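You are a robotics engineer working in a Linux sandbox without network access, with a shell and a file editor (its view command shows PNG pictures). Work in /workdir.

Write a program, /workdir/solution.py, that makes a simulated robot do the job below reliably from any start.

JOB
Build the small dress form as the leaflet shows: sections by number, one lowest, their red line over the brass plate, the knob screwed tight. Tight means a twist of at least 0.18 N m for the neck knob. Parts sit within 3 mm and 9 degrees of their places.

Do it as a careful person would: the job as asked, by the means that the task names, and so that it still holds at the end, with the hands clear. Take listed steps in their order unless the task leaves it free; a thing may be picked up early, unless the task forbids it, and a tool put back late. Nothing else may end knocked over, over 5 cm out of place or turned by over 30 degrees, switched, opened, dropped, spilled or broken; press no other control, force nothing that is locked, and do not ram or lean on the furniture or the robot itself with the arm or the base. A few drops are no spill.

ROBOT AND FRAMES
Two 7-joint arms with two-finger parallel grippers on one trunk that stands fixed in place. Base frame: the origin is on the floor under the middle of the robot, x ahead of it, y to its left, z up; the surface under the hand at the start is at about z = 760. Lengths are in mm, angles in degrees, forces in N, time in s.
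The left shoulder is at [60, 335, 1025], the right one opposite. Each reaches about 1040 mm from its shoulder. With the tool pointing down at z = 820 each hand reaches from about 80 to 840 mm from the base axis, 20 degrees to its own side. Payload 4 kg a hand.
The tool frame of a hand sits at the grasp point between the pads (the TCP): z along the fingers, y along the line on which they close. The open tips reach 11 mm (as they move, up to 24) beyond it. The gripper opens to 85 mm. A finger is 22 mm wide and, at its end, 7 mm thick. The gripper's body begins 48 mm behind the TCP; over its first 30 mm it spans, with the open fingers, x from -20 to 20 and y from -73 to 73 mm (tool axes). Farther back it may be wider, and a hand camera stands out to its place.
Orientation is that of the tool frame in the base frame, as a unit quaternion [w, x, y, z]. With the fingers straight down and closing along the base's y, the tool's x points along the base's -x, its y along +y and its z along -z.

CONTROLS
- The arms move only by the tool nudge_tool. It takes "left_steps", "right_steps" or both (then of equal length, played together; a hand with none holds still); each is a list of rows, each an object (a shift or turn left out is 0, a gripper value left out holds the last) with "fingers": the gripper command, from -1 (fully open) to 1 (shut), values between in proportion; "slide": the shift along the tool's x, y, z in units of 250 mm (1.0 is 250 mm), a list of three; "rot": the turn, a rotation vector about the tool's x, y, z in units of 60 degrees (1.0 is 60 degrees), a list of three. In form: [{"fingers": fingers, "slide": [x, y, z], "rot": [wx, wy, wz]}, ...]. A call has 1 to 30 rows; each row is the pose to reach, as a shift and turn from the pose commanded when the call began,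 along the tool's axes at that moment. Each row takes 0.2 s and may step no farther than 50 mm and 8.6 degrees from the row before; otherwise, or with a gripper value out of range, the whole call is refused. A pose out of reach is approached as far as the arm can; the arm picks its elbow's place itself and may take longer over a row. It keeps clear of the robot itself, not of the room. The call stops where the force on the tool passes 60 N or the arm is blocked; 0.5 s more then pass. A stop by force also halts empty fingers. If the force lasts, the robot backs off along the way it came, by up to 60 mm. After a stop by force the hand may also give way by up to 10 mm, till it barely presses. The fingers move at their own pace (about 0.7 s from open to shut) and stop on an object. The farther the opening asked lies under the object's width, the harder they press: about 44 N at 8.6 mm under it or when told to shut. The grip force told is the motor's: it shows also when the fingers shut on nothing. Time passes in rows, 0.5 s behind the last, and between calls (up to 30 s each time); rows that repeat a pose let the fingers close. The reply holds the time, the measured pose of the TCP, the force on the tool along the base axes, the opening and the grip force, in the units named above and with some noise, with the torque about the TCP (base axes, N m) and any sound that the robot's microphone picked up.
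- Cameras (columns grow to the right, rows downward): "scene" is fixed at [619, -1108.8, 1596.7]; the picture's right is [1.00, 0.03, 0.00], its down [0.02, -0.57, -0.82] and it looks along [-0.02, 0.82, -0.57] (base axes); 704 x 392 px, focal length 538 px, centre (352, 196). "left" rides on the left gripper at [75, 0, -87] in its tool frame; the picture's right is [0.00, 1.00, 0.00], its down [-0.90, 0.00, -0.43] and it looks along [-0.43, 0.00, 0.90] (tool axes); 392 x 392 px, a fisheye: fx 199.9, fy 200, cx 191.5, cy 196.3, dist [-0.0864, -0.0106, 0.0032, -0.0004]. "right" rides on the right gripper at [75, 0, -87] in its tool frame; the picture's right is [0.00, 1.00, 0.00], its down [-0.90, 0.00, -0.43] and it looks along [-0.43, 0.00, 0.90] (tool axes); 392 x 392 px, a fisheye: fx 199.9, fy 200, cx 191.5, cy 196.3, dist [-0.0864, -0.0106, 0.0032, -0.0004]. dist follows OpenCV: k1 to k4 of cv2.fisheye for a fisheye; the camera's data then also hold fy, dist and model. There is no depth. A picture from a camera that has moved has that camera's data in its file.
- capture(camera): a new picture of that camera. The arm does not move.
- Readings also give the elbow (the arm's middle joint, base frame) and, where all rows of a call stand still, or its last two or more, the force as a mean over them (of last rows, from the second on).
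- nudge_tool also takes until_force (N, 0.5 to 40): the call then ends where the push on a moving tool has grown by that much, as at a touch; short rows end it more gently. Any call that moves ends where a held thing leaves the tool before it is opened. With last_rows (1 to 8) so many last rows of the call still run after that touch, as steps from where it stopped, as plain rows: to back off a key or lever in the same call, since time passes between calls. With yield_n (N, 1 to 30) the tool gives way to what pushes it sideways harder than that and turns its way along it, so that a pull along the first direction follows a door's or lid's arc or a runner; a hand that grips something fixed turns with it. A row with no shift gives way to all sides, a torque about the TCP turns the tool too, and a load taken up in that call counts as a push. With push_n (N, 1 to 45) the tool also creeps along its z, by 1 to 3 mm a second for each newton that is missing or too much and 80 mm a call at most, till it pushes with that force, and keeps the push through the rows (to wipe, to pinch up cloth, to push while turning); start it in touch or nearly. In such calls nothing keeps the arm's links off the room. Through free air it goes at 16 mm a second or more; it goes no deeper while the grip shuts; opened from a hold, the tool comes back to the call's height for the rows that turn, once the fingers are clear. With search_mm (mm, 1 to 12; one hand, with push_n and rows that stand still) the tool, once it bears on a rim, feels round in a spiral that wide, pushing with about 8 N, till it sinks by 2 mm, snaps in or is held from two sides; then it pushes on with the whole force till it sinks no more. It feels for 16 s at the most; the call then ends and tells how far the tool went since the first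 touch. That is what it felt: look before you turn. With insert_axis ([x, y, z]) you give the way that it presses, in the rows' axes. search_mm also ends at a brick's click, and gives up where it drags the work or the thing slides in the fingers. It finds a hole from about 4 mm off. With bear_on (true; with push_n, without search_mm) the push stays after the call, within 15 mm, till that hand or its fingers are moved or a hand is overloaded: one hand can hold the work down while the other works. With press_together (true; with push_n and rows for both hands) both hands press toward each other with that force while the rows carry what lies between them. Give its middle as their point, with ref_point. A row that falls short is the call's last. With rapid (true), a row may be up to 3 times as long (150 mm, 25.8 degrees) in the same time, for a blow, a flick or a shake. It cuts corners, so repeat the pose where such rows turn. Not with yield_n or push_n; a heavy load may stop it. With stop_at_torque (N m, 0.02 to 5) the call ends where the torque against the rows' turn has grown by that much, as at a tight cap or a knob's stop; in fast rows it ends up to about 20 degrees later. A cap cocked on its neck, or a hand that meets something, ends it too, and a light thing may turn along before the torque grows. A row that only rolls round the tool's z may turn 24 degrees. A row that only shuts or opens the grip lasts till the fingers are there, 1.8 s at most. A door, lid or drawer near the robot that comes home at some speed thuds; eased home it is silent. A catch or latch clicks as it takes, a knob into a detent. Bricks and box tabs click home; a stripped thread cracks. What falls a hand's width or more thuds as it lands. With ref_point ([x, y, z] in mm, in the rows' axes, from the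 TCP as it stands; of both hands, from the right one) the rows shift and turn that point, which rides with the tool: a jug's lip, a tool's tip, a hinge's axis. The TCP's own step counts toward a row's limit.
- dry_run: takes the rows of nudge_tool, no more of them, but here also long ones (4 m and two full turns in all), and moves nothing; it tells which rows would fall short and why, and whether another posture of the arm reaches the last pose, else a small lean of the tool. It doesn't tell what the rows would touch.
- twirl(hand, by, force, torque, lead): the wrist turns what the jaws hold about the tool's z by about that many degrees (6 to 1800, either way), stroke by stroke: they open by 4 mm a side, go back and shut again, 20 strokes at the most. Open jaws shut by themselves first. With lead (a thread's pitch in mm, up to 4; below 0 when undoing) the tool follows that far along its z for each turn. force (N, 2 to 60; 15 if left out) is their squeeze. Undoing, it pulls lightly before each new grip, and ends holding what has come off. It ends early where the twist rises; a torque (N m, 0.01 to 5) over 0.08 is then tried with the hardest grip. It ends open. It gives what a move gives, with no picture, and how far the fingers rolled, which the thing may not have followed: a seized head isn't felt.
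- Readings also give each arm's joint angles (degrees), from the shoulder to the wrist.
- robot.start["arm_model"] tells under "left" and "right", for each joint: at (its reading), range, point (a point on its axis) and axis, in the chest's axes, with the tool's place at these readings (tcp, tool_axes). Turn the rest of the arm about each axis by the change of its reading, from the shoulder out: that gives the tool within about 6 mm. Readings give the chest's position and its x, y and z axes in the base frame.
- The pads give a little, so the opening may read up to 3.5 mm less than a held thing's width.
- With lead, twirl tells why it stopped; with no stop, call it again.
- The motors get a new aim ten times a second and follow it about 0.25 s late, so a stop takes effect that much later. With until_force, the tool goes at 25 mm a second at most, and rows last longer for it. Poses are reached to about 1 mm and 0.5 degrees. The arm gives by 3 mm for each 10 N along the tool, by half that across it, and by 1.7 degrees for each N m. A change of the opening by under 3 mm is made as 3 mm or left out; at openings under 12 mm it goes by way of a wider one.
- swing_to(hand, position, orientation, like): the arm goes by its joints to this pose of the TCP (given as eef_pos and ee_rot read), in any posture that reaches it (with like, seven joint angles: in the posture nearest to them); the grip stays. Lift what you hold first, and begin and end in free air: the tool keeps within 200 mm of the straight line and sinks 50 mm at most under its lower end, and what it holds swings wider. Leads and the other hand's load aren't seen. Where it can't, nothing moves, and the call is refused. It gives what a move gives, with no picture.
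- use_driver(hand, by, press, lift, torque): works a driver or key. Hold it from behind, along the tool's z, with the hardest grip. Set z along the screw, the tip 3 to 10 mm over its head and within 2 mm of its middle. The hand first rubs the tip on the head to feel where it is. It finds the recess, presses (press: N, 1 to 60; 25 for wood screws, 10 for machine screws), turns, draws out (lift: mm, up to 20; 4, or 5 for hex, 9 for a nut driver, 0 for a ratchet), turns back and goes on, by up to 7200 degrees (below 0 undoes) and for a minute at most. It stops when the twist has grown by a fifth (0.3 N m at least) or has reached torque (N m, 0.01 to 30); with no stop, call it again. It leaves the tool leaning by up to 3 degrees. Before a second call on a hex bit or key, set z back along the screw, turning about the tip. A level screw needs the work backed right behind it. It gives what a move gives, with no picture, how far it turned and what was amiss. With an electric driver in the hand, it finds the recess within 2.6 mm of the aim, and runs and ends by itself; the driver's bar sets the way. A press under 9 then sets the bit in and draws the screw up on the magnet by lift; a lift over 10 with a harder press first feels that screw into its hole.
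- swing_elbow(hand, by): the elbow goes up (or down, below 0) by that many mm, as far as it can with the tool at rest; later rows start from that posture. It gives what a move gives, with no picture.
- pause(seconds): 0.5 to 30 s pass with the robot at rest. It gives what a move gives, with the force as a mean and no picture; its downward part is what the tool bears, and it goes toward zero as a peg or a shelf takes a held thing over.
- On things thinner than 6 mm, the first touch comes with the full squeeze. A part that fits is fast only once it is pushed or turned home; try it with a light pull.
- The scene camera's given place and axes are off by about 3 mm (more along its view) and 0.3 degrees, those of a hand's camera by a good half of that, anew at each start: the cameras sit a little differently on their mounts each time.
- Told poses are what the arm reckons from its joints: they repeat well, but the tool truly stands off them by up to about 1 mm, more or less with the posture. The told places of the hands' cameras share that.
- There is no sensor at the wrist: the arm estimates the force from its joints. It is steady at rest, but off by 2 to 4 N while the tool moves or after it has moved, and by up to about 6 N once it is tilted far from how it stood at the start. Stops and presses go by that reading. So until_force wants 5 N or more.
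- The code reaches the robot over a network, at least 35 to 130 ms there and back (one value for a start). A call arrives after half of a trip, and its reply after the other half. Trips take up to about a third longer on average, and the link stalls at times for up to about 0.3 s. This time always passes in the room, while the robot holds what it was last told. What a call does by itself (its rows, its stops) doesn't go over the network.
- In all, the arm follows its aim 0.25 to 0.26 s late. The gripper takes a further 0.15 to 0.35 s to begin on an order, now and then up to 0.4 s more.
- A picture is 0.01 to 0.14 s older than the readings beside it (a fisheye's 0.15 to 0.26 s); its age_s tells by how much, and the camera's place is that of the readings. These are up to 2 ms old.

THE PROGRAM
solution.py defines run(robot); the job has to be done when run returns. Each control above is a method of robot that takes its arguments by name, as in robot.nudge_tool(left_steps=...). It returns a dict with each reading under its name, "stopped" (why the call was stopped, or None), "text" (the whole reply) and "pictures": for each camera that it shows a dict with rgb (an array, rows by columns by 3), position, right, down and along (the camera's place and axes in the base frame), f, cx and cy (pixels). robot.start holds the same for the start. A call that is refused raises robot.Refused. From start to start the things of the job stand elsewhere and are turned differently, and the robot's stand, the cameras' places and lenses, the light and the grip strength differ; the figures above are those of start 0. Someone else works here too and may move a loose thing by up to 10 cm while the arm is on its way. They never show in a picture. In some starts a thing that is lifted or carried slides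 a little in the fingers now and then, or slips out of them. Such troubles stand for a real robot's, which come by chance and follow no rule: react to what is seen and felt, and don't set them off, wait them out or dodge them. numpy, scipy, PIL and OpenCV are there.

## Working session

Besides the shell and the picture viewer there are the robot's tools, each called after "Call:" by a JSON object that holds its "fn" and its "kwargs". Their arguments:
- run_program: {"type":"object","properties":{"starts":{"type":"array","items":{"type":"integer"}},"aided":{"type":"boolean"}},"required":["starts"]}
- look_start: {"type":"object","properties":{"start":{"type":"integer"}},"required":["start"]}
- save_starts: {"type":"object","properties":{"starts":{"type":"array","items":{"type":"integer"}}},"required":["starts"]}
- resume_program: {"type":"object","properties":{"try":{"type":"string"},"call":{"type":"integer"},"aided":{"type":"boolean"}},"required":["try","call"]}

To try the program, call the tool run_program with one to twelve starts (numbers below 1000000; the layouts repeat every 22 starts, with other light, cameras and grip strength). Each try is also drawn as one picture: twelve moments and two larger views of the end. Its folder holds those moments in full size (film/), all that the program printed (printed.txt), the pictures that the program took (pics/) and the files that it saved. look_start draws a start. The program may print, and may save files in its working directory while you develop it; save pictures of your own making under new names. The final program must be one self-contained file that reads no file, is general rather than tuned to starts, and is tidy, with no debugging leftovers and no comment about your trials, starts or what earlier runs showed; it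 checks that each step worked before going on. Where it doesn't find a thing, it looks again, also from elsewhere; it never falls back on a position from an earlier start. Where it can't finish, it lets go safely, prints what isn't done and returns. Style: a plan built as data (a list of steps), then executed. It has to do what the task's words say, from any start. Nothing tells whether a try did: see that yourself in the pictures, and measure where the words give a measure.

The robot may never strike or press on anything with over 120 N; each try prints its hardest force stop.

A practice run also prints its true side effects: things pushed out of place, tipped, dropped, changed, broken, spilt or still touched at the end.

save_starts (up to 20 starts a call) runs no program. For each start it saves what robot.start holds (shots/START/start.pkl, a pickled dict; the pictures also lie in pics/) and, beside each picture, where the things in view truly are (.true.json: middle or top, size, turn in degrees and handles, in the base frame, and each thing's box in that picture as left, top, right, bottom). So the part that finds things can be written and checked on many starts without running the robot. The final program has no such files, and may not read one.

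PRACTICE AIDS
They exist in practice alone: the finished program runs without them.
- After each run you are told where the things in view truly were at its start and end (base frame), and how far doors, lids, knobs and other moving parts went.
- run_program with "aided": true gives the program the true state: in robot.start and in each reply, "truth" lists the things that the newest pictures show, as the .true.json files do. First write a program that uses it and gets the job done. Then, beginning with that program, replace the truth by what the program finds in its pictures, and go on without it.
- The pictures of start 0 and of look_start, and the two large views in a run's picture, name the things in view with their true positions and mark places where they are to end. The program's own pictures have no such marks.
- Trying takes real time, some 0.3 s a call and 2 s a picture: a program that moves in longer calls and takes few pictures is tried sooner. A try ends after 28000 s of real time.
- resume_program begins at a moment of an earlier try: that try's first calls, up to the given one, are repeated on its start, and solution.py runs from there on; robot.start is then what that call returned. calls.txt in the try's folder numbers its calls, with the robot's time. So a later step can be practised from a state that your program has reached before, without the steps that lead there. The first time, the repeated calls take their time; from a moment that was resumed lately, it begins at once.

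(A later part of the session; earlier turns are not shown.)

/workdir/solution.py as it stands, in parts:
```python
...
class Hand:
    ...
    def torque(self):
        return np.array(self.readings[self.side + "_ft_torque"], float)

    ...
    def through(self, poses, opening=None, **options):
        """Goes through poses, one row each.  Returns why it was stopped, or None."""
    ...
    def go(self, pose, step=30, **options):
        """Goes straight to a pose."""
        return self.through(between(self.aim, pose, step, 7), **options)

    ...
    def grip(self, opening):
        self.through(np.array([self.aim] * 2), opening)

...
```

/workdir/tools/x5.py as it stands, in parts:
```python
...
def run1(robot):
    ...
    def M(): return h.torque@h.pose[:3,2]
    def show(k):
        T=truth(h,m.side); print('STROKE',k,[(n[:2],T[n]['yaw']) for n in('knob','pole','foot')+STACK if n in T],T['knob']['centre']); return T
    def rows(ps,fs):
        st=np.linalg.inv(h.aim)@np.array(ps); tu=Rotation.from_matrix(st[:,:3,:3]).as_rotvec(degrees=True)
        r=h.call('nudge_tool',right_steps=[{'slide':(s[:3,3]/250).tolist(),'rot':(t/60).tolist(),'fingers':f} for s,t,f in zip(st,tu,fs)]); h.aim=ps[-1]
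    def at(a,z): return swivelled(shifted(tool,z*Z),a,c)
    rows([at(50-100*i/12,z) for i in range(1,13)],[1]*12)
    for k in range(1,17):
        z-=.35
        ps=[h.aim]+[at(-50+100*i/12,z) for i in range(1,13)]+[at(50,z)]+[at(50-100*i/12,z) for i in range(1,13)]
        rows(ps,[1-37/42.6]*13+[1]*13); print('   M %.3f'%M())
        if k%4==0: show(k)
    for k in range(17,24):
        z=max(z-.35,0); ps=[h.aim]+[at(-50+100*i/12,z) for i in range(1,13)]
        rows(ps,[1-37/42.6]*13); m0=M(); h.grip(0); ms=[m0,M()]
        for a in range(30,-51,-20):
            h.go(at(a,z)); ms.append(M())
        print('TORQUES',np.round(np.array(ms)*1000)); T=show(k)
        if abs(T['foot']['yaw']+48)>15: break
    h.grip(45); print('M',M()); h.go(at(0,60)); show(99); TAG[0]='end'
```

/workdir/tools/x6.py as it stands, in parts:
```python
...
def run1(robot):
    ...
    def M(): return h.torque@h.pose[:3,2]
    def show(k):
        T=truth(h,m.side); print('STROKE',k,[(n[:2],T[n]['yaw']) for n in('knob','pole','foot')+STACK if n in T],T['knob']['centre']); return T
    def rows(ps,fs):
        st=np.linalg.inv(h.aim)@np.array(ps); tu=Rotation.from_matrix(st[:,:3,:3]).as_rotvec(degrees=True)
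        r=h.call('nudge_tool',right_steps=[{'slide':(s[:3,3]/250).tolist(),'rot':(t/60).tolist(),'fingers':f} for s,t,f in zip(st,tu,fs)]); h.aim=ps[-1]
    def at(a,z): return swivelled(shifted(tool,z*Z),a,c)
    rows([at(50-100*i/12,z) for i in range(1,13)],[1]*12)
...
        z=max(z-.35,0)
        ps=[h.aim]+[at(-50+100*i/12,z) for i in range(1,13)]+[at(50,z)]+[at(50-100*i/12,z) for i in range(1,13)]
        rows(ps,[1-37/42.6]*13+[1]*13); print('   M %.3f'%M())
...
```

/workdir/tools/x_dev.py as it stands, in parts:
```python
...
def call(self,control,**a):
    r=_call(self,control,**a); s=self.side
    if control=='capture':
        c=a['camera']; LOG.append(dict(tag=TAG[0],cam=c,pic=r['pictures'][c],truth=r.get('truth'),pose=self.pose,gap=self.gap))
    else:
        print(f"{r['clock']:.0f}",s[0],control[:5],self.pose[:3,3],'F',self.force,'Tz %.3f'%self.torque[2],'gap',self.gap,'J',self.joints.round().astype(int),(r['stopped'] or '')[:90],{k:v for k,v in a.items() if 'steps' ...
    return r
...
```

Call:
{"fn": "resume_program", "kwargs": {"try": "016_start12", "call": 294, "aided": true}}

```text
start 12: the program ran to its end; ended at 728 s after 107 calls; force stops 0; side effects: none; picture: runs/018_start12/film.png
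truly, at the start (base frame, mm): form foot middle [709.0, -31.0, 777.0], turned -48.0 degrees; form pole middle [651.0, -155.0, 770.0], turned 54.0 degrees; hem spacer middle [786.0, -116.0, 770.0], turned -20.0 degrees; hem section middle [337.0, 110.0, 772.0], turned 180.0 degrees; hip section middle [459.0, -224.0, 772.0], turned 126.0 degrees; belly section middle [595.0, 114.0, 771.0], turned -79.0 degrees; waist section middle [586.0, -309.0, 771.0], turned 156.0 degrees; rib section middle [386.0, 13.0, 771.0], turned 34.0 degrees; bust section middle [490.0, 273.0, 773.0], turned -53.0 degrees; shoulder section middle [462.0, 68.0, 773.0], turned -30.0 degrees; form neck middle [485.0, -105.0, 770.0], turned 17.0 degrees; neck knob middle [674.0, -212.0, 775.0], turned -29.0 degrees; leaflet middle [773.0, 260.0, 893.0], turned -63.0 degrees
truly, at the end (base frame, mm): form foot middle [709.0, -31.0, 777.0], turned -48.0 degrees; form pole middle [709.0, -31.0, 892.0], turned 37.0 degrees; hem section middle [709.0, -31.0, 830.0], turned -53.0 degrees; hip section middle [709.0, -32.0, 854.0], turned -53.0 degrees; belly section middle [709.0, -31.0, 877.0], turned -54.0 degrees; waist section middle [709.0, -32.0, 899.0], turned -54.0 degrees; rib section middle [709.0, -32.0, 921.0], turned -54.0 degrees; bust section middle [707.0, -33.0, 945.0], turned -53.0 degrees; shoulder section middle [709.0, -32.0, 971.0], turned -53.0 degrees; form neck middle [709.0, -31.0, 994.0], turned 37.0 degrees; neck knob middle [709.0, -31.0, 1019.0], turned 52.0 degrees; leaflet middle [773.0, 260.0, 893.0], turned -63.0 degrees; pole block middle [790.0, -303.0, 777.0], turned -63.0 degrees
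, -53.0), ('sh', -53.0), ('ne', 37.0)] [709.0, -31.0, 1019.0]
703 r nudge [ 708.2  -35.8 1033.9] F [ 0.6 -1.8  0.9] Tz -0.110 gap 36.7 J [  7  53 -30  35   4  80  52]  {}
705 r nudge [ 708.5  -36.  1034. ] F [ 0.  -1.8  1.1] Tz -0.060 gap 28.1 J [  7  53 -30  35   4  80  52]  {}
706 r nudge [ 706.8  -35.3 1033.6] F [ 0.8 -2.1  0. ] Tz 0.460 gap 28.1 J [  9  45 -24  49   4  67  31]  {}
708 r nudge [ 705.6  -34.  1033.5] F [ 0.  -2.1 -0.5] Tz 0.520 gap 28.1 J [ 16  41 -15  55   6  61   8]  {}
709 r nudge [ 705.5  -32.4 1034.3] F [ 0.7 -2.3 -0.6] Tz 0.330 gap 28.1 J [ 23  40  -7  55  11  60 -16]  {}
711 r nudge [ 705.2  -31.1 1035. ] F [ 2.1 -2.   0.8] Tz 0.410 gap 28.1 J [ 32  43   2  50  14  67 -39]  {}
712 r nudge [ 705.   -29.5 1034.8] F [ 0.8 -1.8  0.1] Tz 0.360 gap 28.1 J [ 36  50   9  37  14  80 -57]  {}
TORQUES [ 144.   62. -371. -478. -294. -472. -388.]
STROKE 22 [('kn', 53.0), ('po', 37.0), ('fo', -48.0), ('he', -53.0), ('hi', -53.0), ('be', -54.0), ('wa', -54.0), ('ri', -54.0), ('bu', -53.0), ('sh', -53.0), ('ne', 37.0)] [709.0, -31.0, 1019.0]
715 r nudge [ 708.1  -36.3 1034. ] F [ 1.3 -1.5  0. ] Tz 0.000 gap 36.7 J [  7  53 -30  35   4  80  52]  {}
717 r nudge [ 708.   -36.3 1034. ] F [ 0.6 -1.7  0.6] Tz 0.030 gap 28.1 J [  7  53 -30  35   4  80  52]  {}
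718 r nudge [ 706.9  -35.8 1033.5] F [ 2.2 -1.1  0.3] Tz 0.480 gap 28.1 J [  9  46 -24  49   4  67  31]  {}
720 r nudge [ 705.8  -34.9 1033.5] F [ 1.8 -1.  -1.1] Tz 0.370 gap 28.1 J [ 15  41 -16  56   7  60   8]  {}
721 r nudge [ 705.6  -33.  1034.4] F [ 0.4 -1.1 -1.5] Tz 0.470 gap 28.1 J [ 24  40  -6  56  10  60 -16]  {}
723 r nudge [ 705.3  -31.4 1035.1] F [ 1.3 -2.2  0. ] Tz 0.470 gap 28.1 J [ 32  43   3  50  13  67 -38]  {}
724 r nudge [ 705.2  -29.8 1035. ] F [ 1.1 -1.5  1.3] Tz 0.240 gap 28.1 J [ 37  50  10  37  13  80 -57]  {}
TORQUES [  87.   45. -342. -199. -447. -396. -287.]
STROKE 23 [('kn', 52.0), ('po', 37.0), ('fo', -48.0), ('he', -53.0), ('hi', -53.0), ('be', -54.0), ('wa', -54.0), ('ri', -54.0), ('bu', -53.0), ('sh', -53.0), ('ne', 37.0)] [709.0, -31.0, 1019.0]
726 r nudge [ 705.4  -29.8 1033.8] F [ 1.2 -1.1 -1.1] Tz 0.120 gap 44.9 J [ 37  50  10  36  13  80 -57]  {}
M -0.20601205304458786
728 r nudge [ 705.8  -34.4 1094.1] F [ 1.5 -2.2 -0.7] Tz 0.180 gap 44.9 J [21 40 -9 46  7 70 -3]  {}
STROKE 99 [('kn', 52.0), ('po', 37.0), ('fo', -48.0), ('he', -53.0), ('hi', -53.0), ('be', -54.0), ('wa', -54.0), ('ri', -54.0), ('bu', -53.0), ('sh', -53.0), ('ne', 37.0)] [709.0, -31.0, 1019.0]
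```

```bash
cd /workdir; d=$(ls -d runs/* | tail -1); grep -E "REFUSED|KNOB|TRUTH|====|STROKE|TORQ|TROUB|SEAT|   M " $d/printed.txt | cut -c1-250
```

```text
==== neck mount right 55
   TRUTH [('neck', [709.0, -31.0, 1060.0], 41.0, 1)]
SEAT left neck -0.7476564694293302
==== knob mount right 25
   TRUTH [('knob', [709.0, -31.0, 1065.0], 5.0, 0)]
KNOB above seat 6.734839969750283
   TRUTH [('knob', [709.0, -31.0, 1026.0], 55.0, 0), ('pole', [709.0, -31.0, 892.0], 42.0, 0)]
   M -0.122
   M -0.235
   M -0.256
   M -0.448
STROKE 4 [('kn', -83.0), ('po', 37.0), ('fo', -48.0), ('he', -53.0), ('hi', -53.0), ('be', -53.0), ('wa', -53.0), ('ri', -53.0), ('bu', -53.0), ('sh', -53.0), ('ne', 37.0)] [709.0, -31.0, 1025.0]
   M -0.149
   M -0.237
   M -0.489
   M -0.329
STROKE 8 [('kn', -122.0), ('po', 37.0), ('fo', -48.0), ('he', -52.0), ('hi', -53.0), ('be', -53.0), ('wa', -53.0), ('ri', -53.0), ('bu', -53.0), ('sh', -52.0), ('ne', 37.0)] [709.0, -31.0, 1023.0]
   M -0.260
   M -0.377
   M -0.157
   M -0.361
STROKE 12 [('kn', -161.0), ('po', 38.0), ('fo', -48.0), ('he', -52.0), ('hi', -52.0), ('be', -53.0), ('wa', -53.0), ('ri', -53.0), ('bu', -52.0), ('sh', -52.0), ('ne', 38.0)] [709.0, -30.0, 1022.0]
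   M -0.193
   M -0.231
   M -0.518
   M -0.144
STROKE 16 [('kn', 161.0), ('po', 37.0), ('fo', -48.0), ('he', -53.0), ('hi', -53.0), ('be', -53.0), ('wa', -53.0), ('ri', -53.0), ('bu', -53.0), ('sh', -53.0), ('ne', 37.0)] [709.0, -31.0, 1020.0]
TORQUES [ -12. -105. -148. -171.  -84. -356. -380.]
STROKE 17 [('kn', 61.0), ('po', 37.0), ('fo', -48.0), ('he', -53.0), ('hi', -53.0), ('be', -53.0), ('wa', -53.0), ('ri', -53.0), ('bu', -53.0), ('sh', -53.0), ('ne', 37.0)] [709.0, -31.0, 1021.0]
TORQUES [-159.    9.  -35. -341. -311. -458. -368.]
STROKE 18 [('kn', -39.0), ('po', 37.0), ('fo', -48.0), ('he', -53.0), ('hi', -53.0), ('be', -53.0), ('wa', -53.0), ('ri', -53.0), ('bu', -53.0), ('sh', -53.0), ('ne', 37.0)] [709.0, -30.0, 1020.0]
TORQUES [  29.   74. -146.  -74. -280. -290. -291.]
STROKE 19 [('kn', -139.0), ('po', 38.0), ('fo', -48.0), ('he', -53.0), ('hi', -53.0), ('be', -53.0), ('wa', -53.0), ('ri', -53.0), ('bu', -53.0), ('sh', -52.0), ('ne', 37.0)] [709.0, -30.0, 1019.0]
TORQUES [ -69. -146. -255. -127. -256. -303. -549.]
STROKE 20 [('kn', 123.0), ('po', 38.0), ('fo', -48.0), ('he', -53.0), ('hi', -53.0), ('be', -53.0), ('wa', -53.0), ('ri', -53.0), ('bu', -53.0), ('sh', -53.0), ('ne', 37.0)] [709.0, -30.0, 1019.0]
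TORQUES [-231. -149. -238. -171. -412. -236. -401.]
STROKE 21 [('kn', 54.0), ('po', 37.0), ('fo', -48.0), ('he', -53.0), ('hi', -53.0), ('be', -54.0), ('wa', -54.0), ('ri', -54.0), ('bu', -53.0), ('sh', -53.0), ('ne', 37.0)] [709.0, -31.0, 1019.0]
TORQUES [ 144.   62. -371. -478. -294. -472. -388.]
STROKE 22 [('kn', 53.0), ('po', 37.0), ('fo', -48.0), ('he', -53.0), ('hi', -53.0), ('be', -54.0), ('wa', -54.0), ('ri', -54.0), ('bu', -53.0), ('sh', -53.0), ('ne', 37.0)] [709.0, -31.0, 1019.0]
TORQUES [  87.   45. -342. -199. -447. -396. -287.]
STROKE 23 [('kn', 52.0), ('po', 37.0), ('fo', -48.0), ('he', -53.0), ('hi', -53.0), ('be', -54.0), ('wa', -54.0), ('ri', -54.0), ('bu', -53.0), ('sh', -53.0), ('ne', 37.0)] [709.0, -31.0, 1019.0]
STROKE 99 [('kn', 52.0), ('po', 37.0), ('fo', -48.0), ('he', -53.0), ('hi', -53.0), ('be', -54.0), ('wa', -54.0), ('ri', -54.0), ('bu', -53.0), ('sh', -53.0), ('ne', 37.0)] [709.0, -31.0, 1019.0]
```

```bash
cd /workdir; python3 - <<'EOF'
s=open('tools/x5.py').read()
s=s.replace("for k in range(1,17):","for k in range(1,23):").replace("z-=.35","z=max(z-.35,0)").replace("if k%4==0: show(k)","if k>19: show(k)")
a=s.index("    for k in range(17,24)")
s=s[:a]+'''    print('GRIPFORCE',h.readings['right_gripper_force'])
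    h.grip(37); h.go(at(10,0))
    for rep in range(6):
        for shut in (0,1):
            h.grip(37); h.go(at(10,0)); m0=M()
            if shut: h.grip(0)
            m1=M(); h.go(at(-10,0)); m2=M(); t2=h.torque[2]; h.call('pause',seconds=1.); m3=M(); h.grip(37); m4=M()
            print('TORQUES',shut,np.round(np.array([m0,m1,m2,m3,m4,t2,h.torque[2]])*1000))
    for thr in (.1,.2,.3,.45,.6):
        for shut in (0,1):
            h.grip(37); h.go(at(20,0))
            if shut: h.grip(0)
            st=h.through(np.array([at(20-2*i,0) for i in range(1,21)]),stop_at_torque=thr); print('TORQUESTOP',thr,shut,h.readings['text'][:200].replace(chr(10),' '))
    show(98); h.grip(37); h.go(at(0,0)); h.grip(0)
    r=h.call('twirl',hand='right',by=8,force=40,torque=0.25,lead=1.25); print('TORQUE TWIRL',r['text'])
    h.aim=h.pose; h.grip(45); h.go(at(0,60)); show(99)
'''
open('tools/x6.py','w').write(s)
EOF
cat src/[a-d]_*.py tools/x_dev.py tools/x6.py > solution.py
```

```text
(no output)
```

Call:
{"fn": "resume_program", "kwargs": {"try": "016_start12", "call": 294, "aided": true}}

```text
start 12: the program ran to its end; ended at 846 s after 164 calls; force stops 0; side effects: none; picture: runs/019_start12/film.png
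truly, at the start (base frame, mm): form foot middle [709.0, -31.0, 777.0], turned -48.0 degrees; form pole middle [651.0, -155.0, 770.0], turned 54.0 degrees; hem spacer middle [786.0, -116.0, 770.0], turned -20.0 degrees; hem section middle [337.0, 110.0, 772.0], turned 180.0 degrees; hip section middle [459.0, -224.0, 772.0], turned 126.0 degrees; belly section middle [595.0, 114.0, 771.0], turned -79.0 degrees; waist section middle [586.0, -309.0, 771.0], turned 156.0 degrees; rib section middle [386.0, 13.0, 771.0], turned 34.0 degrees; bust section middle [490.0, 273.0, 773.0], turned -53.0 degrees; shoulder section middle [462.0, 68.0, 773.0], turned -30.0 degrees; form neck middle [485.0, -105.0, 770.0], turned 17.0 degrees; neck knob middle [674.0, -212.0, 775.0], turned -29.0 degrees; leaflet middle [773.0, 260.0, 893.0], turned -63.0 degrees
truly, at the end (base frame, mm): form foot middle [709.0, -31.0, 777.0], turned -48.0 degrees; form pole middle [709.0, -31.0, 892.0], turned 37.0 degrees; hem section middle [709.0, -31.0, 830.0], turned -53.0 degrees; hip section middle [709.0, -31.0, 854.0], turned -53.0 degrees; belly section middle [709.0, -31.0, 877.0], turned -53.0 degrees; waist section middle [709.0, -32.0, 899.0], turned -54.0 degrees; rib section middle [709.0, -32.0, 921.0], turned -53.0 degrees; bust section middle [707.0, -33.0, 945.0], turned -53.0 degrees; shoulder section middle [709.0, -32.0, 971.0], turned -53.0 degrees; form neck middle [709.0, -31.0, 994.0], turned 37.0 degrees; neck knob middle [709.0, -31.0, 1019.0], turned 53.0 degrees; leaflet middle [773.0, 260.0, 893.0], turned -63.0 degrees; pole block middle [790.0, -303.0, 777.0], turned -63.0 degrees
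50 gap 36.7 J [ 30  41   2  54  10  62 -27]  {}
830 r nudge [ 705.7  -34.4 1033.1] F [1.3 0.  0.4] Tz 0.380 gap 36.7 J [ 13  42 -17  54   3  62  20]  {}
831 r nudge [ 705.7  -34.4 1033. ] F [ 1.4 -0.2  0.6] Tz 0.370 gap 28.1 J [ 13  42 -17  54   3  62  20]  {}
836 r nudge [ 704.3  -32.  1032.8] F [ 1.2 -2.2 -0.8] Tz 0.330 gap 28.1 J [ 30  41   2  55  10  61 -27]  {'stop_at_torque': 0.6}
TORQUESTOP 0.6 1 clock: 835.6 left_eef_pos: [320.8, 519.9, 1120.0] left_ee_rot: [0.0, 0.985, 0.175, 0.0] left_wrist_force: [-0.3, 0.4, 2.0] left_ft_torque: [0.22, -0.29, -0.1] left_finger_gap: 73.6 left_gripper_force:
STROKE 98 [('kn', 52.0), ('po', 37.0), ('fo', -48.0), ('he', -53.0), ('hi', -53.0), ('be', -54.0), ('wa', -54.0), ('ri', -54.0), ('bu', -53.0), ('sh', -53.0), ('ne', 36.0)] [709.0, -31.0, 1019.0]
837 r nudge [ 703.5  -31.3 1033.1] F [ 1.7 -1.6 -0.7] Tz 0.150 gap 37.2 J [ 30  40   2  55  10  61 -27]  {}
838 r nudge [ 704.2  -32.6 1031.7] F [ 2.4 -0.7 -0.7] Tz 0.300 gap 37.2 J [21 40 -7 57  6 58 -3]  {}
840 r nudge [ 704.6  -33.2 1032.4] F [ 2.5 -1.2 -0.3] Tz 0.280 gap 27.5 J [21 40 -7 57  6 58 -3]  {}
844 r twirl [ 704.5  -32.9 1032.3] F [ 2.  -0.6  0. ] Tz 0.320 gap 42.0 J [ 22  40  -6  58   5  58 -11]  {'by': 8, 'force': 40, 'torque': 0.25, 'lead': 1.25}
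TORQUE TWIRL clock: 844.1
left_eef_pos: [320.8, 519.8, 1120.0]
left_ee_rot: [0.0, 0.985, 0.175, 0.0]
left_wrist_force: [-0.2, 0.3, 2.0]
left_mean force: [-0.28, 0.29, 2.03]
left_ft_torque: [0.24, -0.29, -0.1]
left_finger_gap: 73.6
left_gripper_force: 0.1
left_joint angles: [-38.2, 1.2, -2.0, 91.7, 0.1, 87.1, 15.9]
left_elbow: [63.0, 339.9, 1444.9]
right_eef_pos: [704.5, -32.9, 1032.3]
right_ee_rot: [-0.059, 0.966, 0.142, 0.209]
right_wrist_force: [2.0, -0.6, 0.0]
right_mean force: [2.28, -0.91, -0.19]
right_ft_torque: [-0.22, 0.25, 0.32]
right_finger_gap: 42.0
right_gripper_force: 0.0
right_joint angles: [22.2, 39.5, -5.6, 57.5, 5.1, 58.1, -10.7]
right_elbow: [310.0, -234.0, 1350.1]
chest position: [-0.0, 0.2, 1024.9]
chest axes: [[1.0, 0.0, 0.0], [0.0, 1.0, 0.0], [0.0, 0.0, 1.0]]
fingers rolled: 8.0
strokes: 1
845 r nudge [ 704.5  -33.  1032.3] F [ 2.1 -0.6  0. ] Tz 0.320 gap 45.2 J [ 22  40  -6  58   5  58 -11]  {}
846 r nudge [ 704.1  -33.1 1092.5] F [ 1.5 -1.4 -0.7] Tz 0.240 gap 45.2 J [22 40 -8 46  6 69 -2]  {}
STROKE 99 [('kn', 53.0), ('po', 37.0), ('fo', -48.0), ('he', -53.0), ('hi', -53.0), ('be', -53.0), ('wa', -54.0), ('ri', -53.0), ('bu', -53.0), ('sh', -53.0), ('ne', 37.0)] [709.0, -31.0, 1019.0]
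```

```bash
cd /workdir; d=$(ls -d runs/* | tail -1); grep -E "REFUSED|KNOB|GRIP|STROKE|TORQ|TROUB" $d/printed.txt | cut -c1-210; grep -A12 "TORQUE TWIRL" $d/printed.txt | cut -c1-400
```

```text
KNOB above seat 9.134839969750146
STROKE 20 [('kn', 123.0), ('po', 37.0), ('fo', -48.0), ('he', -53.0), ('hi', -53.0), ('be', -53.0), ('wa', -53.0), ('ri', -53.0), ('bu', -53.0), ('sh', -53.0), ('ne', 37.0)] [710.0, -32.0, 1019.0]
STROKE 21 [('kn', 55.0), ('po', 37.0), ('fo', -48.0), ('he', -53.0), ('hi', -53.0), ('be', -54.0), ('wa', -54.0), ('ri', -54.0), ('bu', -53.0), ('sh', -53.0), ('ne', 37.0)] [709.0, -32.0, 1019.0]
STROKE 22 [('kn', 54.0), ('po', 37.0), ('fo', -48.0), ('he', -53.0), ('hi', -53.0), ('be', -54.0), ('wa', -54.0), ('ri', -54.0), ('bu', -53.0), ('sh', -53.0), ('ne', 37.0)] [709.0, -32.0, 1019.0]
GRIPFORCE 23.8
TORQUES 0 [-221. -221. -151. -247. -252.  230.  310.]
TORQUES 1 [-330. -338. -490. -477. -445.  540.  440.]
TORQUES 0 [-309. -309. -156. -143. -144.  110.   80.]
TORQUES 1 [-142. -259. -216. -189. -111.  230.  100.]
TORQUES 0 [-329. -329. -331. -363. -360.  300.  310.]
TORQUES 1 [-108.  -89. -374. -316. -241.  400.  260.]
TORQUES 0 [-270. -270.  -67. -208. -208.   70.  130.]
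TORQUES 1 [-285. -258. -332. -279. -171.  370.  210.]
TORQUES 0 [-163. -163. -199. -290. -294.  160.  260.]
TORQUES 1 [-219. -243. -513. -504. -424.  400.  320.]
TORQUES 0 [ -13.  -13. -117. -117. -117.   70.   70.]
TORQUES 1 [-103. -139. -356. -315. -252.  410.  300.]
TORQUESTOP 0.1 0 clock: 768.6 left_eef_pos: [320.8, 519.9, 1119.9] left_ee_rot: [0.0, 0.985, 0.175, 0.0] left_wrist_force: [-0.9, 0.9, 1.1] left_ft_torque: [0.1, -0.28, -0.18] left_finger_gap: 73.6 left_gripper
TORQUESTOP 0.1 1 clock: 772.6 left_eef_pos: [320.8, 519.8, 1120.0] left_ee_rot: [0.0, 0.985, 0.175, 0.0] left_wrist_force: [-0.9, 0.8, 1.1] left_ft_torque: [0.1, -0.27, -0.18] left_finger_gap: 73.6 left_gripper
TORQUESTOP 0.2 0 clock: 779.2 left_eef_pos: [320.8, 519.8, 1119.9] left_ee_rot: [0.0, 0.985, 0.175, 0.0] left_wrist_force: [-0.8, 0.6, 1.0] left_ft_torque: [0.09, -0.25, -0.3] left_finger_gap: 73.6 left_gripper
TORQUESTOP 0.2 1 clock: 787.8 left_eef_pos: [320.8, 519.9, 1120.0] left_ee_rot: [0.0, 0.985, 0.175, 0.0] left_wrist_force: [-0.6, 0.7, 1.1] left_ft_torque: [0.08, -0.23, -0.3] left_finger_gap: 73.6 left_gripper
TORQUESTOP 0.3 0 clock: 795.3 left_eef_pos: [320.8, 519.9, 1120.0] left_ee_rot: [0.0, 0.985, 0.175, 0.0] left_wrist_force: [-0.5, 0.9, 1.2] left_ft_torque: [0.15, -0.26, -0.34] left_finger_gap: 73.6 left_grippe
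TORQUESTOP 0.3 1 clock: 806.4 left_eef_pos: [320.8, 519.8, 1120.0] left_ee_rot: [0.0, 0.985, 0.175, 0.0] left_wrist_force: [-0.4, 0.9, 1.3] left_ft_torque: [0.14, -0.26, -0.34] left_finger_gap: 73.6 left_grippe
TORQUESTOP 0.45 0 clock: 814.0 left_eef_pos: [320.8, 519.9, 1120.0] left_ee_rot: [0.0, 0.985, 0.175, 0.0] left_wrist_force: [-0.6, 0.6, 1.2] left_ft_torque: [0.2, -0.36, -0.32] left_finger_gap: 73.6 left_grippe
TORQUESTOP 0.45 1 clock: 820.2 left_eef_pos: [320.8, 519.8, 1119.9] left_ee_rot: [0.0, 0.985, 0.175, 0.0] left_wrist_force: [-0.6, 0.5, 1.7] left_ft_torque: [0.24, -0.38, -0.31] left_finger_gap: 73.6 left_gripp
TORQUESTOP 0.6 0 clock: 826.8 left_eef_pos: [320.8, 519.9, 1120.0] left_ee_rot: [0.0, 0.985, 0.175, 0.0] left_wrist_force: [-0.4, 0.4, 2.0] left_ft_torque: [0.23, -0.31, -0.1] left_finger_gap: 73.6 left_gripper
TORQUESTOP 0.6 1 clock: 835.6 left_eef_pos: [320.8, 519.9, 1120.0] left_ee_rot: [0.0, 0.985, 0.175, 0.0] left_wrist_force: [-0.3, 0.4, 2.0] left_ft_torque: [0.22, -0.29, -0.1] left_finger_gap: 73.6 left_gripper
STROKE 98 [('kn', 52.0), ('po', 37.0), ('fo', -48.0), ('he', -53.0), ('hi', -53.0), ('be', -54.0), ('wa', -54.0), ('ri', -54.0), ('bu', -53.0), ('sh', -53.0), ('ne', 36.0)] [709.0, -31.0, 1019.0]
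TORQUE TWIRL clock: 844.1
STROKE 99 [('kn', 53.0), ('po', 37.0), ('fo', -48.0), ('he', -53.0), ('hi', -53.0), ('be', -53.0), ('wa', -54.0), ('ri', -53.0), ('bu', -53.0), ('sh', -53.0), ('ne', 37.0)] [709.0, -31.0, 1019.0]
TORQUE TWIRL clock: 844.1
left_eef_pos: [320.8, 519.8, 1120.0]
left_ee_rot: [0.0, 0.985, 0.175, 0.0]
left_wrist_force: [-0.2, 0.3, 2.0]
left_mean force: [-0.28, 0.29, 2.03]
left_ft_torque: [0.24, -0.29, -0.1]
left_finger_gap: 73.6
left_gripper_force: 0.1
left_joint angles: [-38.2, 1.2, -2.0, 91.7, 0.1, 87.1, 15.9]
left_elbow: [63.0, 339.9, 1444.9]
right_eef_pos: [704.5, -32.9, 1032.3]
right_ee_rot: [-0.059, 0.966, 0.142, 0.209]
right_wrist_force: [2.0, -0.6, 0.0]
```

```bash
cd /workdir; d=runs/019_start12; grep -E "stop_at_torque" $d/printed.txt | cut -c1-230; grep -n -B1 -A6 "KNOB above" $d/printed.txt | cut -c1-150; grep -E "^   M " $d/printed.txt | tr '\n' ' '
```

```text
769 r nudge [ 706.1  -34.4 1033.1] F [ 1.6 -2.2 -0.3] Tz 0.410 gap 37.2 J [ 13  42 -18  54   5  61  15] stopped in row 4 (right hand): the torque grew by the amount asked; the commanded pose is  {'stop_at_torque': 0.1}
773 r nudge [ 705.1  -34.4 1033.3] F [ 2.2 -1.5  0.7] Tz 0.330 gap 28.1 J [ 12  42 -19  54   5  62  18] stopped in row 2 (right hand): the torque grew by the amount asked; the commanded pose is  {'stop_at_torque': 0.1}
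779 r nudge [ 704.6  -31.1 1032.8] F [ 1.7 -1.  -0.6] Tz 0.270 gap 36.7 J [ 29  41   0  54  11  62 -27]  {'stop_at_torque': 0.2}
788 r nudge [ 704.6  -32.8 1032.5] F [ 2.2 -1.3 -0.2] Tz 0.410 gap 28.1 J [ 24  40  -5  57   9  59 -14] stopped in row 16 (right hand): the torque grew by the amount asked; the commanded pose is {'stop_at_torque': 0.2}
795 r nudge [ 703.1  -31.4 1032.3] F [ 1.7 -1.4 -1.2] Tz 0.300 gap 37.2 J [ 29  41   1  55  11  62 -27]  {'stop_at_torque': 0.3}
806 r nudge [ 703.9  -31.7 1032.7] F [ 1.6 -1.4 -0.2] Tz 0.230 gap 28.1 J [ 29  41   1  55  10  62 -27]  {'stop_at_torque': 0.3}
814 r nudge [ 703.2  -31.7 1032.1] F [ 1.9 -0.5 -1. ] Tz 0.220 gap 37.2 J [ 30  41   1  55  10  62 -27]  {'stop_at_torque': 0.45}
820 r nudge [ 705.1  -34.5 1032.8] F [ 1.7 -1.6 -0.8] Tz 0.480 gap 28.1 J [ 15  41 -15  56   4  60  12] stopped in row 5 (right hand): the torque grew by the amount asked; the commanded pose is  {'stop_at_torque': 0.45}
827 r nudge [ 703.7  -31.7 1032.8] F [ 2.7 -1.  -0.3] Tz 0.350 gap 36.7 J [ 30  41   2  54  10  62 -27]  {'stop_at_torque': 0.6}
836 r nudge [ 704.3  -32.  1032.8] F [ 1.2 -2.2 -0.8] Tz 0.330 gap 28.1 J [ 30  41   2  55  10  61 -27]  {'stop_at_torque': 0.6}
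29-523 r nudge [ 708.1  -35.2 1041.6] F [ 1.9 -0.9  1.8] Tz 0.310 gap 28.1 J [  7  53 -32  34   6  81  51] stopped in row 10 (right hand): the force o
30:KNOB above seat 9.134839969750146
31-   TRUTH [('knob', [709.0, -32.0, 1026.0], 57.0, 0), ('pole', [709.0, -31.0, 892.0], 42.0, 0)]
32-526 r nudge [ 704.   -28.7 1041.4] F [ 0.7 -1.4 -1.5] Tz 0.380 gap 27.5 J [ 36  50   8  35  15  82 -57]  {}
33-533 r nudge [ 703.9  -28.8 1041.1] F [ 0.3 -1.2 -0.3] Tz 0.290 gap 28.1 J [ 36  50   7  35  16  82 -58]  {}
34-   M -0.288
35-540 r nudge [ 704.   -28.9 1040.3] F [ 2.4 -1.  -0.7] Tz 0.170 gap 28.1 J [ 36  50   8  36  14  81 -57]  {}
36-   M -0.315
   M -0.288    M -0.315    M -0.246    M -0.356    M -0.253    M -0.355    M -0.284    M -0.317    M -0.191    M -0.195    M -0.327    M -0.395    M -0.134    M -0.354    M -0.128    M -0.232    M -0.379    M -0.287    M -0.459    M -0.332    M -0.505    M -0.353 
```

```bash
cd /workdir && ls && wc -l src/* tools/* && cat src/a_base.py
```

```text
pics
runs
shots
solution.py
src
start0
tools
view
  207 src/a_base.py
  109 src/b_arm.py
  258 src/c_plan.py
  118 src/d_hand.py
   24 tools/cam.py
   14 tools/e1.py
   17 tools/e2.py
   23 tools/e3.py
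   36 tools/e4.py
   30 tools/e5.py
   33 tools/e6.py
   21 tools/e7.py
   12 tools/e8.py
   22 tools/e9.py
   29 tools/emu.py
   66 tools/explib.py
   53 tools/kin.py
   11 tools/lay.py
    1 tools/model2.py
    8 tools/mont.py
   18 tools/t1.py
   23 tools/t2.py
   17 tools/t3.py
   37 tools/x1.py
   43 tools/x2.py
   35 tools/x3.py
   24 tools/x4.py
   47 tools/x5.py
   55 tools/x6.py
   19 tools/x_dev.py
 1410 total
"""Builds the small dress form: pole, spacer, seven sections, neck and knob.

Lengths are in mm, angles in degrees, forces in N.  Poses are 4 x 4 matrices in the base frame.
"""
from collections import namedtuple
from functools import lru_cache
from itertools import product

import cv2
import numpy as np
from scipy import ndimage, optimize
from scipy.sparse.csgraph import dijkstra
from scipy.spatial import Delaunay
from scipy.spatial.transform import Rotation

# ---------------------------------------------------------------- the job and its things

Shape = namedtuple("Shape", "length width height")
SHAPES = {
    "foot": Shape(128, 128, 34), "block": Shape(90, 90, 34), "pole": Shape(246, 10, 10),
    "spacer": Shape(40, 40, 20), "hem": Shape(88, 57, 24), "hip": Shape(88, 58, 24),
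    "belly": Shape(83, 54, 22), "waist": Shape(67, 46, 22), "rib": Shape(73, 51, 22),
    "bust": Shape(83, 56, 26), "shoulder": Shape(89, 49, 26), "neck": Shape(29, 29, 20),
    "knob": Shape(28, 28, 30), "leaflet": Shape(420, 193, 265),
}
SECTIONS = ("hem", "hip", "belly", "waist", "rib", "bust", "shoulder")
STACK = ("spacer",) + SECTIONS + ("neck",)

TABLE = 760.0
SOCKET_TOP = TABLE + 34       # the foot's boss
POLE_MIDDLE = TABLE + 132     # of the pole when it is seated
COLLAR_TOP = TABLE + 38       # the stack begins here
STUD_TIP = TABLE + 255
COLLAR_AT = -96.0             # along the pole, from its middle
POLE_SLOPE = 2.7              # a lying pole is propped up by its collar
LEAFLET_LEAN = 135.0          # how far the board's top is behind its lower edge
SIDES = ("left", "right")


class Trouble(Exception):
    """A step did not work."""


def seat_height(name):
    """Height of a part's underside in the finished form."""
    below = STACK[:STACK.index(name)] if name in STACK else STACK
    return COLLAR_TOP + sum(SHAPES[part].height for part in below)


# ---------------------------------------------------------------- poses

X, Y, Z = np.eye(3)


def turn(axis, degrees):
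    """Rotation matrices about one unit axis by any array of angles."""
    a = np.radians(degrees)[..., None, None]
    k = np.cross(np.eye(3), axis)
    return np.eye(3) + np.sin(a) * k + (1 - np.cos(a)) * (k @ k)


def frame(rotation, position):
    pose = np.zeros(np.shape(rotation)[:-2] + (4, 4))
    pose[..., :3, :3], pose[..., :3, 3], pose[..., 3, 3] = rotation, position, 1
    return pose


def shifted(pose, by):
    return frame(pose[:3, :3], pose[:3, 3] + by)


def swivelled(pose, degrees, about):
    """The pose turned about the vertical through a point."""
    spin = turn(Z, degrees)
    return frame(spin @ pose[:3, :3], about + spin @ (pose[:3, 3] - about))


def placed(pose, points):
    return points @ pose[..., :3, :3].swapaxes(-1, -2) + pose[..., None, :3, 3]


def direction(heading):
    return turn(Z, heading)[..., 0]


def heading_of(vector):
    return np.degrees(np.arctan2(vector[1], vector[0]))


def wrapped(angle, period=360):
    return (angle + period / 2) % period - period / 2


def leaning(heading, tilt):
    """Tool axes with the fingers leaning from straight down toward a heading, camera in front."""
    return turn(Z, heading) @ turn(Y, -tilt) @ np.diag([1.0, -1.0, -1.0])


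def between(start, end, step, angle):
    """Poses along the straight way from start (left out) to end."""
    shift = end[:3, 3] - start[:3, 3]
    spin = Rotation.from_matrix(start[:3, :3].T @ end[:3, :3]).as_rotvec()
    count = int(np.ceil(max(np.linalg.norm(shift) / step, np.degrees(np.linalg.norm(spin)) / angle, 1)))
    share = np.arange(1, count + 1)[:, None] / count
    return frame(start[:3, :3] @ Rotation.from_rotvec(share * spin).as_matrix(), start[:3, 3] + share * shift)


def traced(poses, step, angle):
    """The first pose, and poses along straight ways through the others."""
    legs = [between(a, b, step, angle) for a, b in zip(poses, poses[1:])]
    return np.concatenate([poses[0][None]] + legs)


def lying_pose(name, place):
    """Pose of a thing at a place (x, y, yaw) on the table.

    A part's origin is the middle of its underside, with its red line toward -y.
    The pole's origin is its middle, with z toward its stud, which is also where its yaw points.
    """
    x, y, yaw = place
    if name == "pole":
        return frame(turn(Z, yaw) @ turn(Y, 90 + POLE_SLOPE), (x, y, TABLE + 10.5))
    return frame(turn(Z, yaw), (x, y, TABLE))


# ---------------------------------------------------------------- shapes to keep apart

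def solid(x, y, yaw, length, width, top, rounding=None, slope=0.0):
    """An upright prism with rounded corners that stands on the table; its top may rise across its width."""
    radius = width / 2 if rounding is None else rounding
    return (x, y, *direction(yaw)[:2], length / 2 - radius, width / 2 - radius, radius, top, slope)


def solids_of(name, place):
    x, y, yaw = place
    length, width, height = SHAPES[name]
    along, across = direction(yaw), direction(yaw + 90)
    if name == "foot":
        return [solid(x, y, 0, length, width, TABLE + 20), solid(x, y, 0, 44, 44, SOCKET_TOP)]
    if name == "pole":
        collar = place[:2] + COLLAR_AT * along[:2]
        return [solid(x, y, yaw, length, 14, TABLE + 21), solid(*collar, yaw + 90, 30, 6, TABLE + 30)]
    if name == "leaflet":
        face = place[:2] - (width - LEAFLET_LEAN) / 2 * across[:2]
        return [solid(*face, yaw, length + 20, LEAFLET_LEAN + 10, TABLE + height / 2 + 20, 5, height / LEAFLET_LEAN),
                solid(*(face + width / 2 * across[:2]), yaw, length + 20, width - LEAFLET_LEAN, TABLE + height + 10, 5)]
    return [solid(x, y, yaw, length, width, TABLE + height, 3 if name == "block" else None)]


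def clearance(points, solids):
    """Distance of each point from the nearest solid."""
    least = np.full(points.shape[:-1], 1e3)
    for x, y, cos, sin, half_x, half_y, radius, top, slope in solids:
        low = points[..., 2] < top + slope * half_y + 100
        dx, dy, z = (points[low] - (x, y, 0)).T
        across = cos * dy - sin * dx
        u, v = np.abs(cos * dx + sin * dy) - half_x, np.abs(across) - half_y
        side = np.hypot(np.maximum(u, 0), np.maximum(v, 0)) + np.minimum(np.maximum(u, v), 0) - radius
        over = np.maximum((z - top - slope * across) / np.hypot(1, slope), z - top - slope * (half_y + radius))
        least[low] = np.minimum(least[low], np.maximum(side, over))
    return least


def box_points(*spans, spacing=16):
    """Points on the faces of a box."""
    axes = [np.linspace(low, high, int(np.ceil(abs(high - low) / spacing)) + 1) for low, high in spans]
    grid = np.stack(np.meshgrid(*axes, indexing="ij"), -1)
    outer = np.ones(grid.shape[:3], bool)
    outer[1:-1, 1:-1, 1:-1] = False
    return grid[outer]


def ring_points(length, width, levels, count=14):
    ring = direction(np.arange(count) * 360 / count) * (length / 2, width / 2, 0)
    return np.concatenate([ring + level * Z for level in levels])


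def tip_reach(gap):
    """How far the finger tips reach beyond the TCP."""
    return np.interp(gap, (0, 25, 40, 55, 70, 85), (23.9, 23.8, 22.4, 20, 16.3, 11))


@lru_cache(maxsize=None)
def hand_points(gap):
    """Points on the hand with this opening, in the tool frame."""
    tip, pad = tip_reach(gap), gap / 2
    finger = np.concatenate([
        box_points((-11, 11), (pad, pad + 7.5), (tip - 24, tip), spacing=12),
        box_points((-14, 14), (pad, pad + 22), (tip - 56, tip - 36), spacing=28),
        box_points((-20, 20), (20, min(pad + 42, 73)), (-78, -48), spacing=30)])
    return np.concatenate([
        finger, finger * (1, -1, 1),
        ring_points(92, 92, (-90, -125, -160, -200, -240)),
        box_points((-60, -40), (-16, 16), (-115, -80), spacing=20),
        box_points((63, 95), (-14, 14), (-118, -80), spacing=20),
        box_points((55, 80), (-45, 45), (-165, -137), spacing=30)])


def part_points(name):
    """Points on a part, in its own frame."""
    length, width, height = SHAPES[name]
    if name == "pole":
        return np.concatenate([ring_points(12, 12, np.linspace(-length / 2, length / 2, 14), 4),
                               ring_points(30, 30, [COLLAR_AT], 8)])
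    return ring_points(length, width, (0, height))
```

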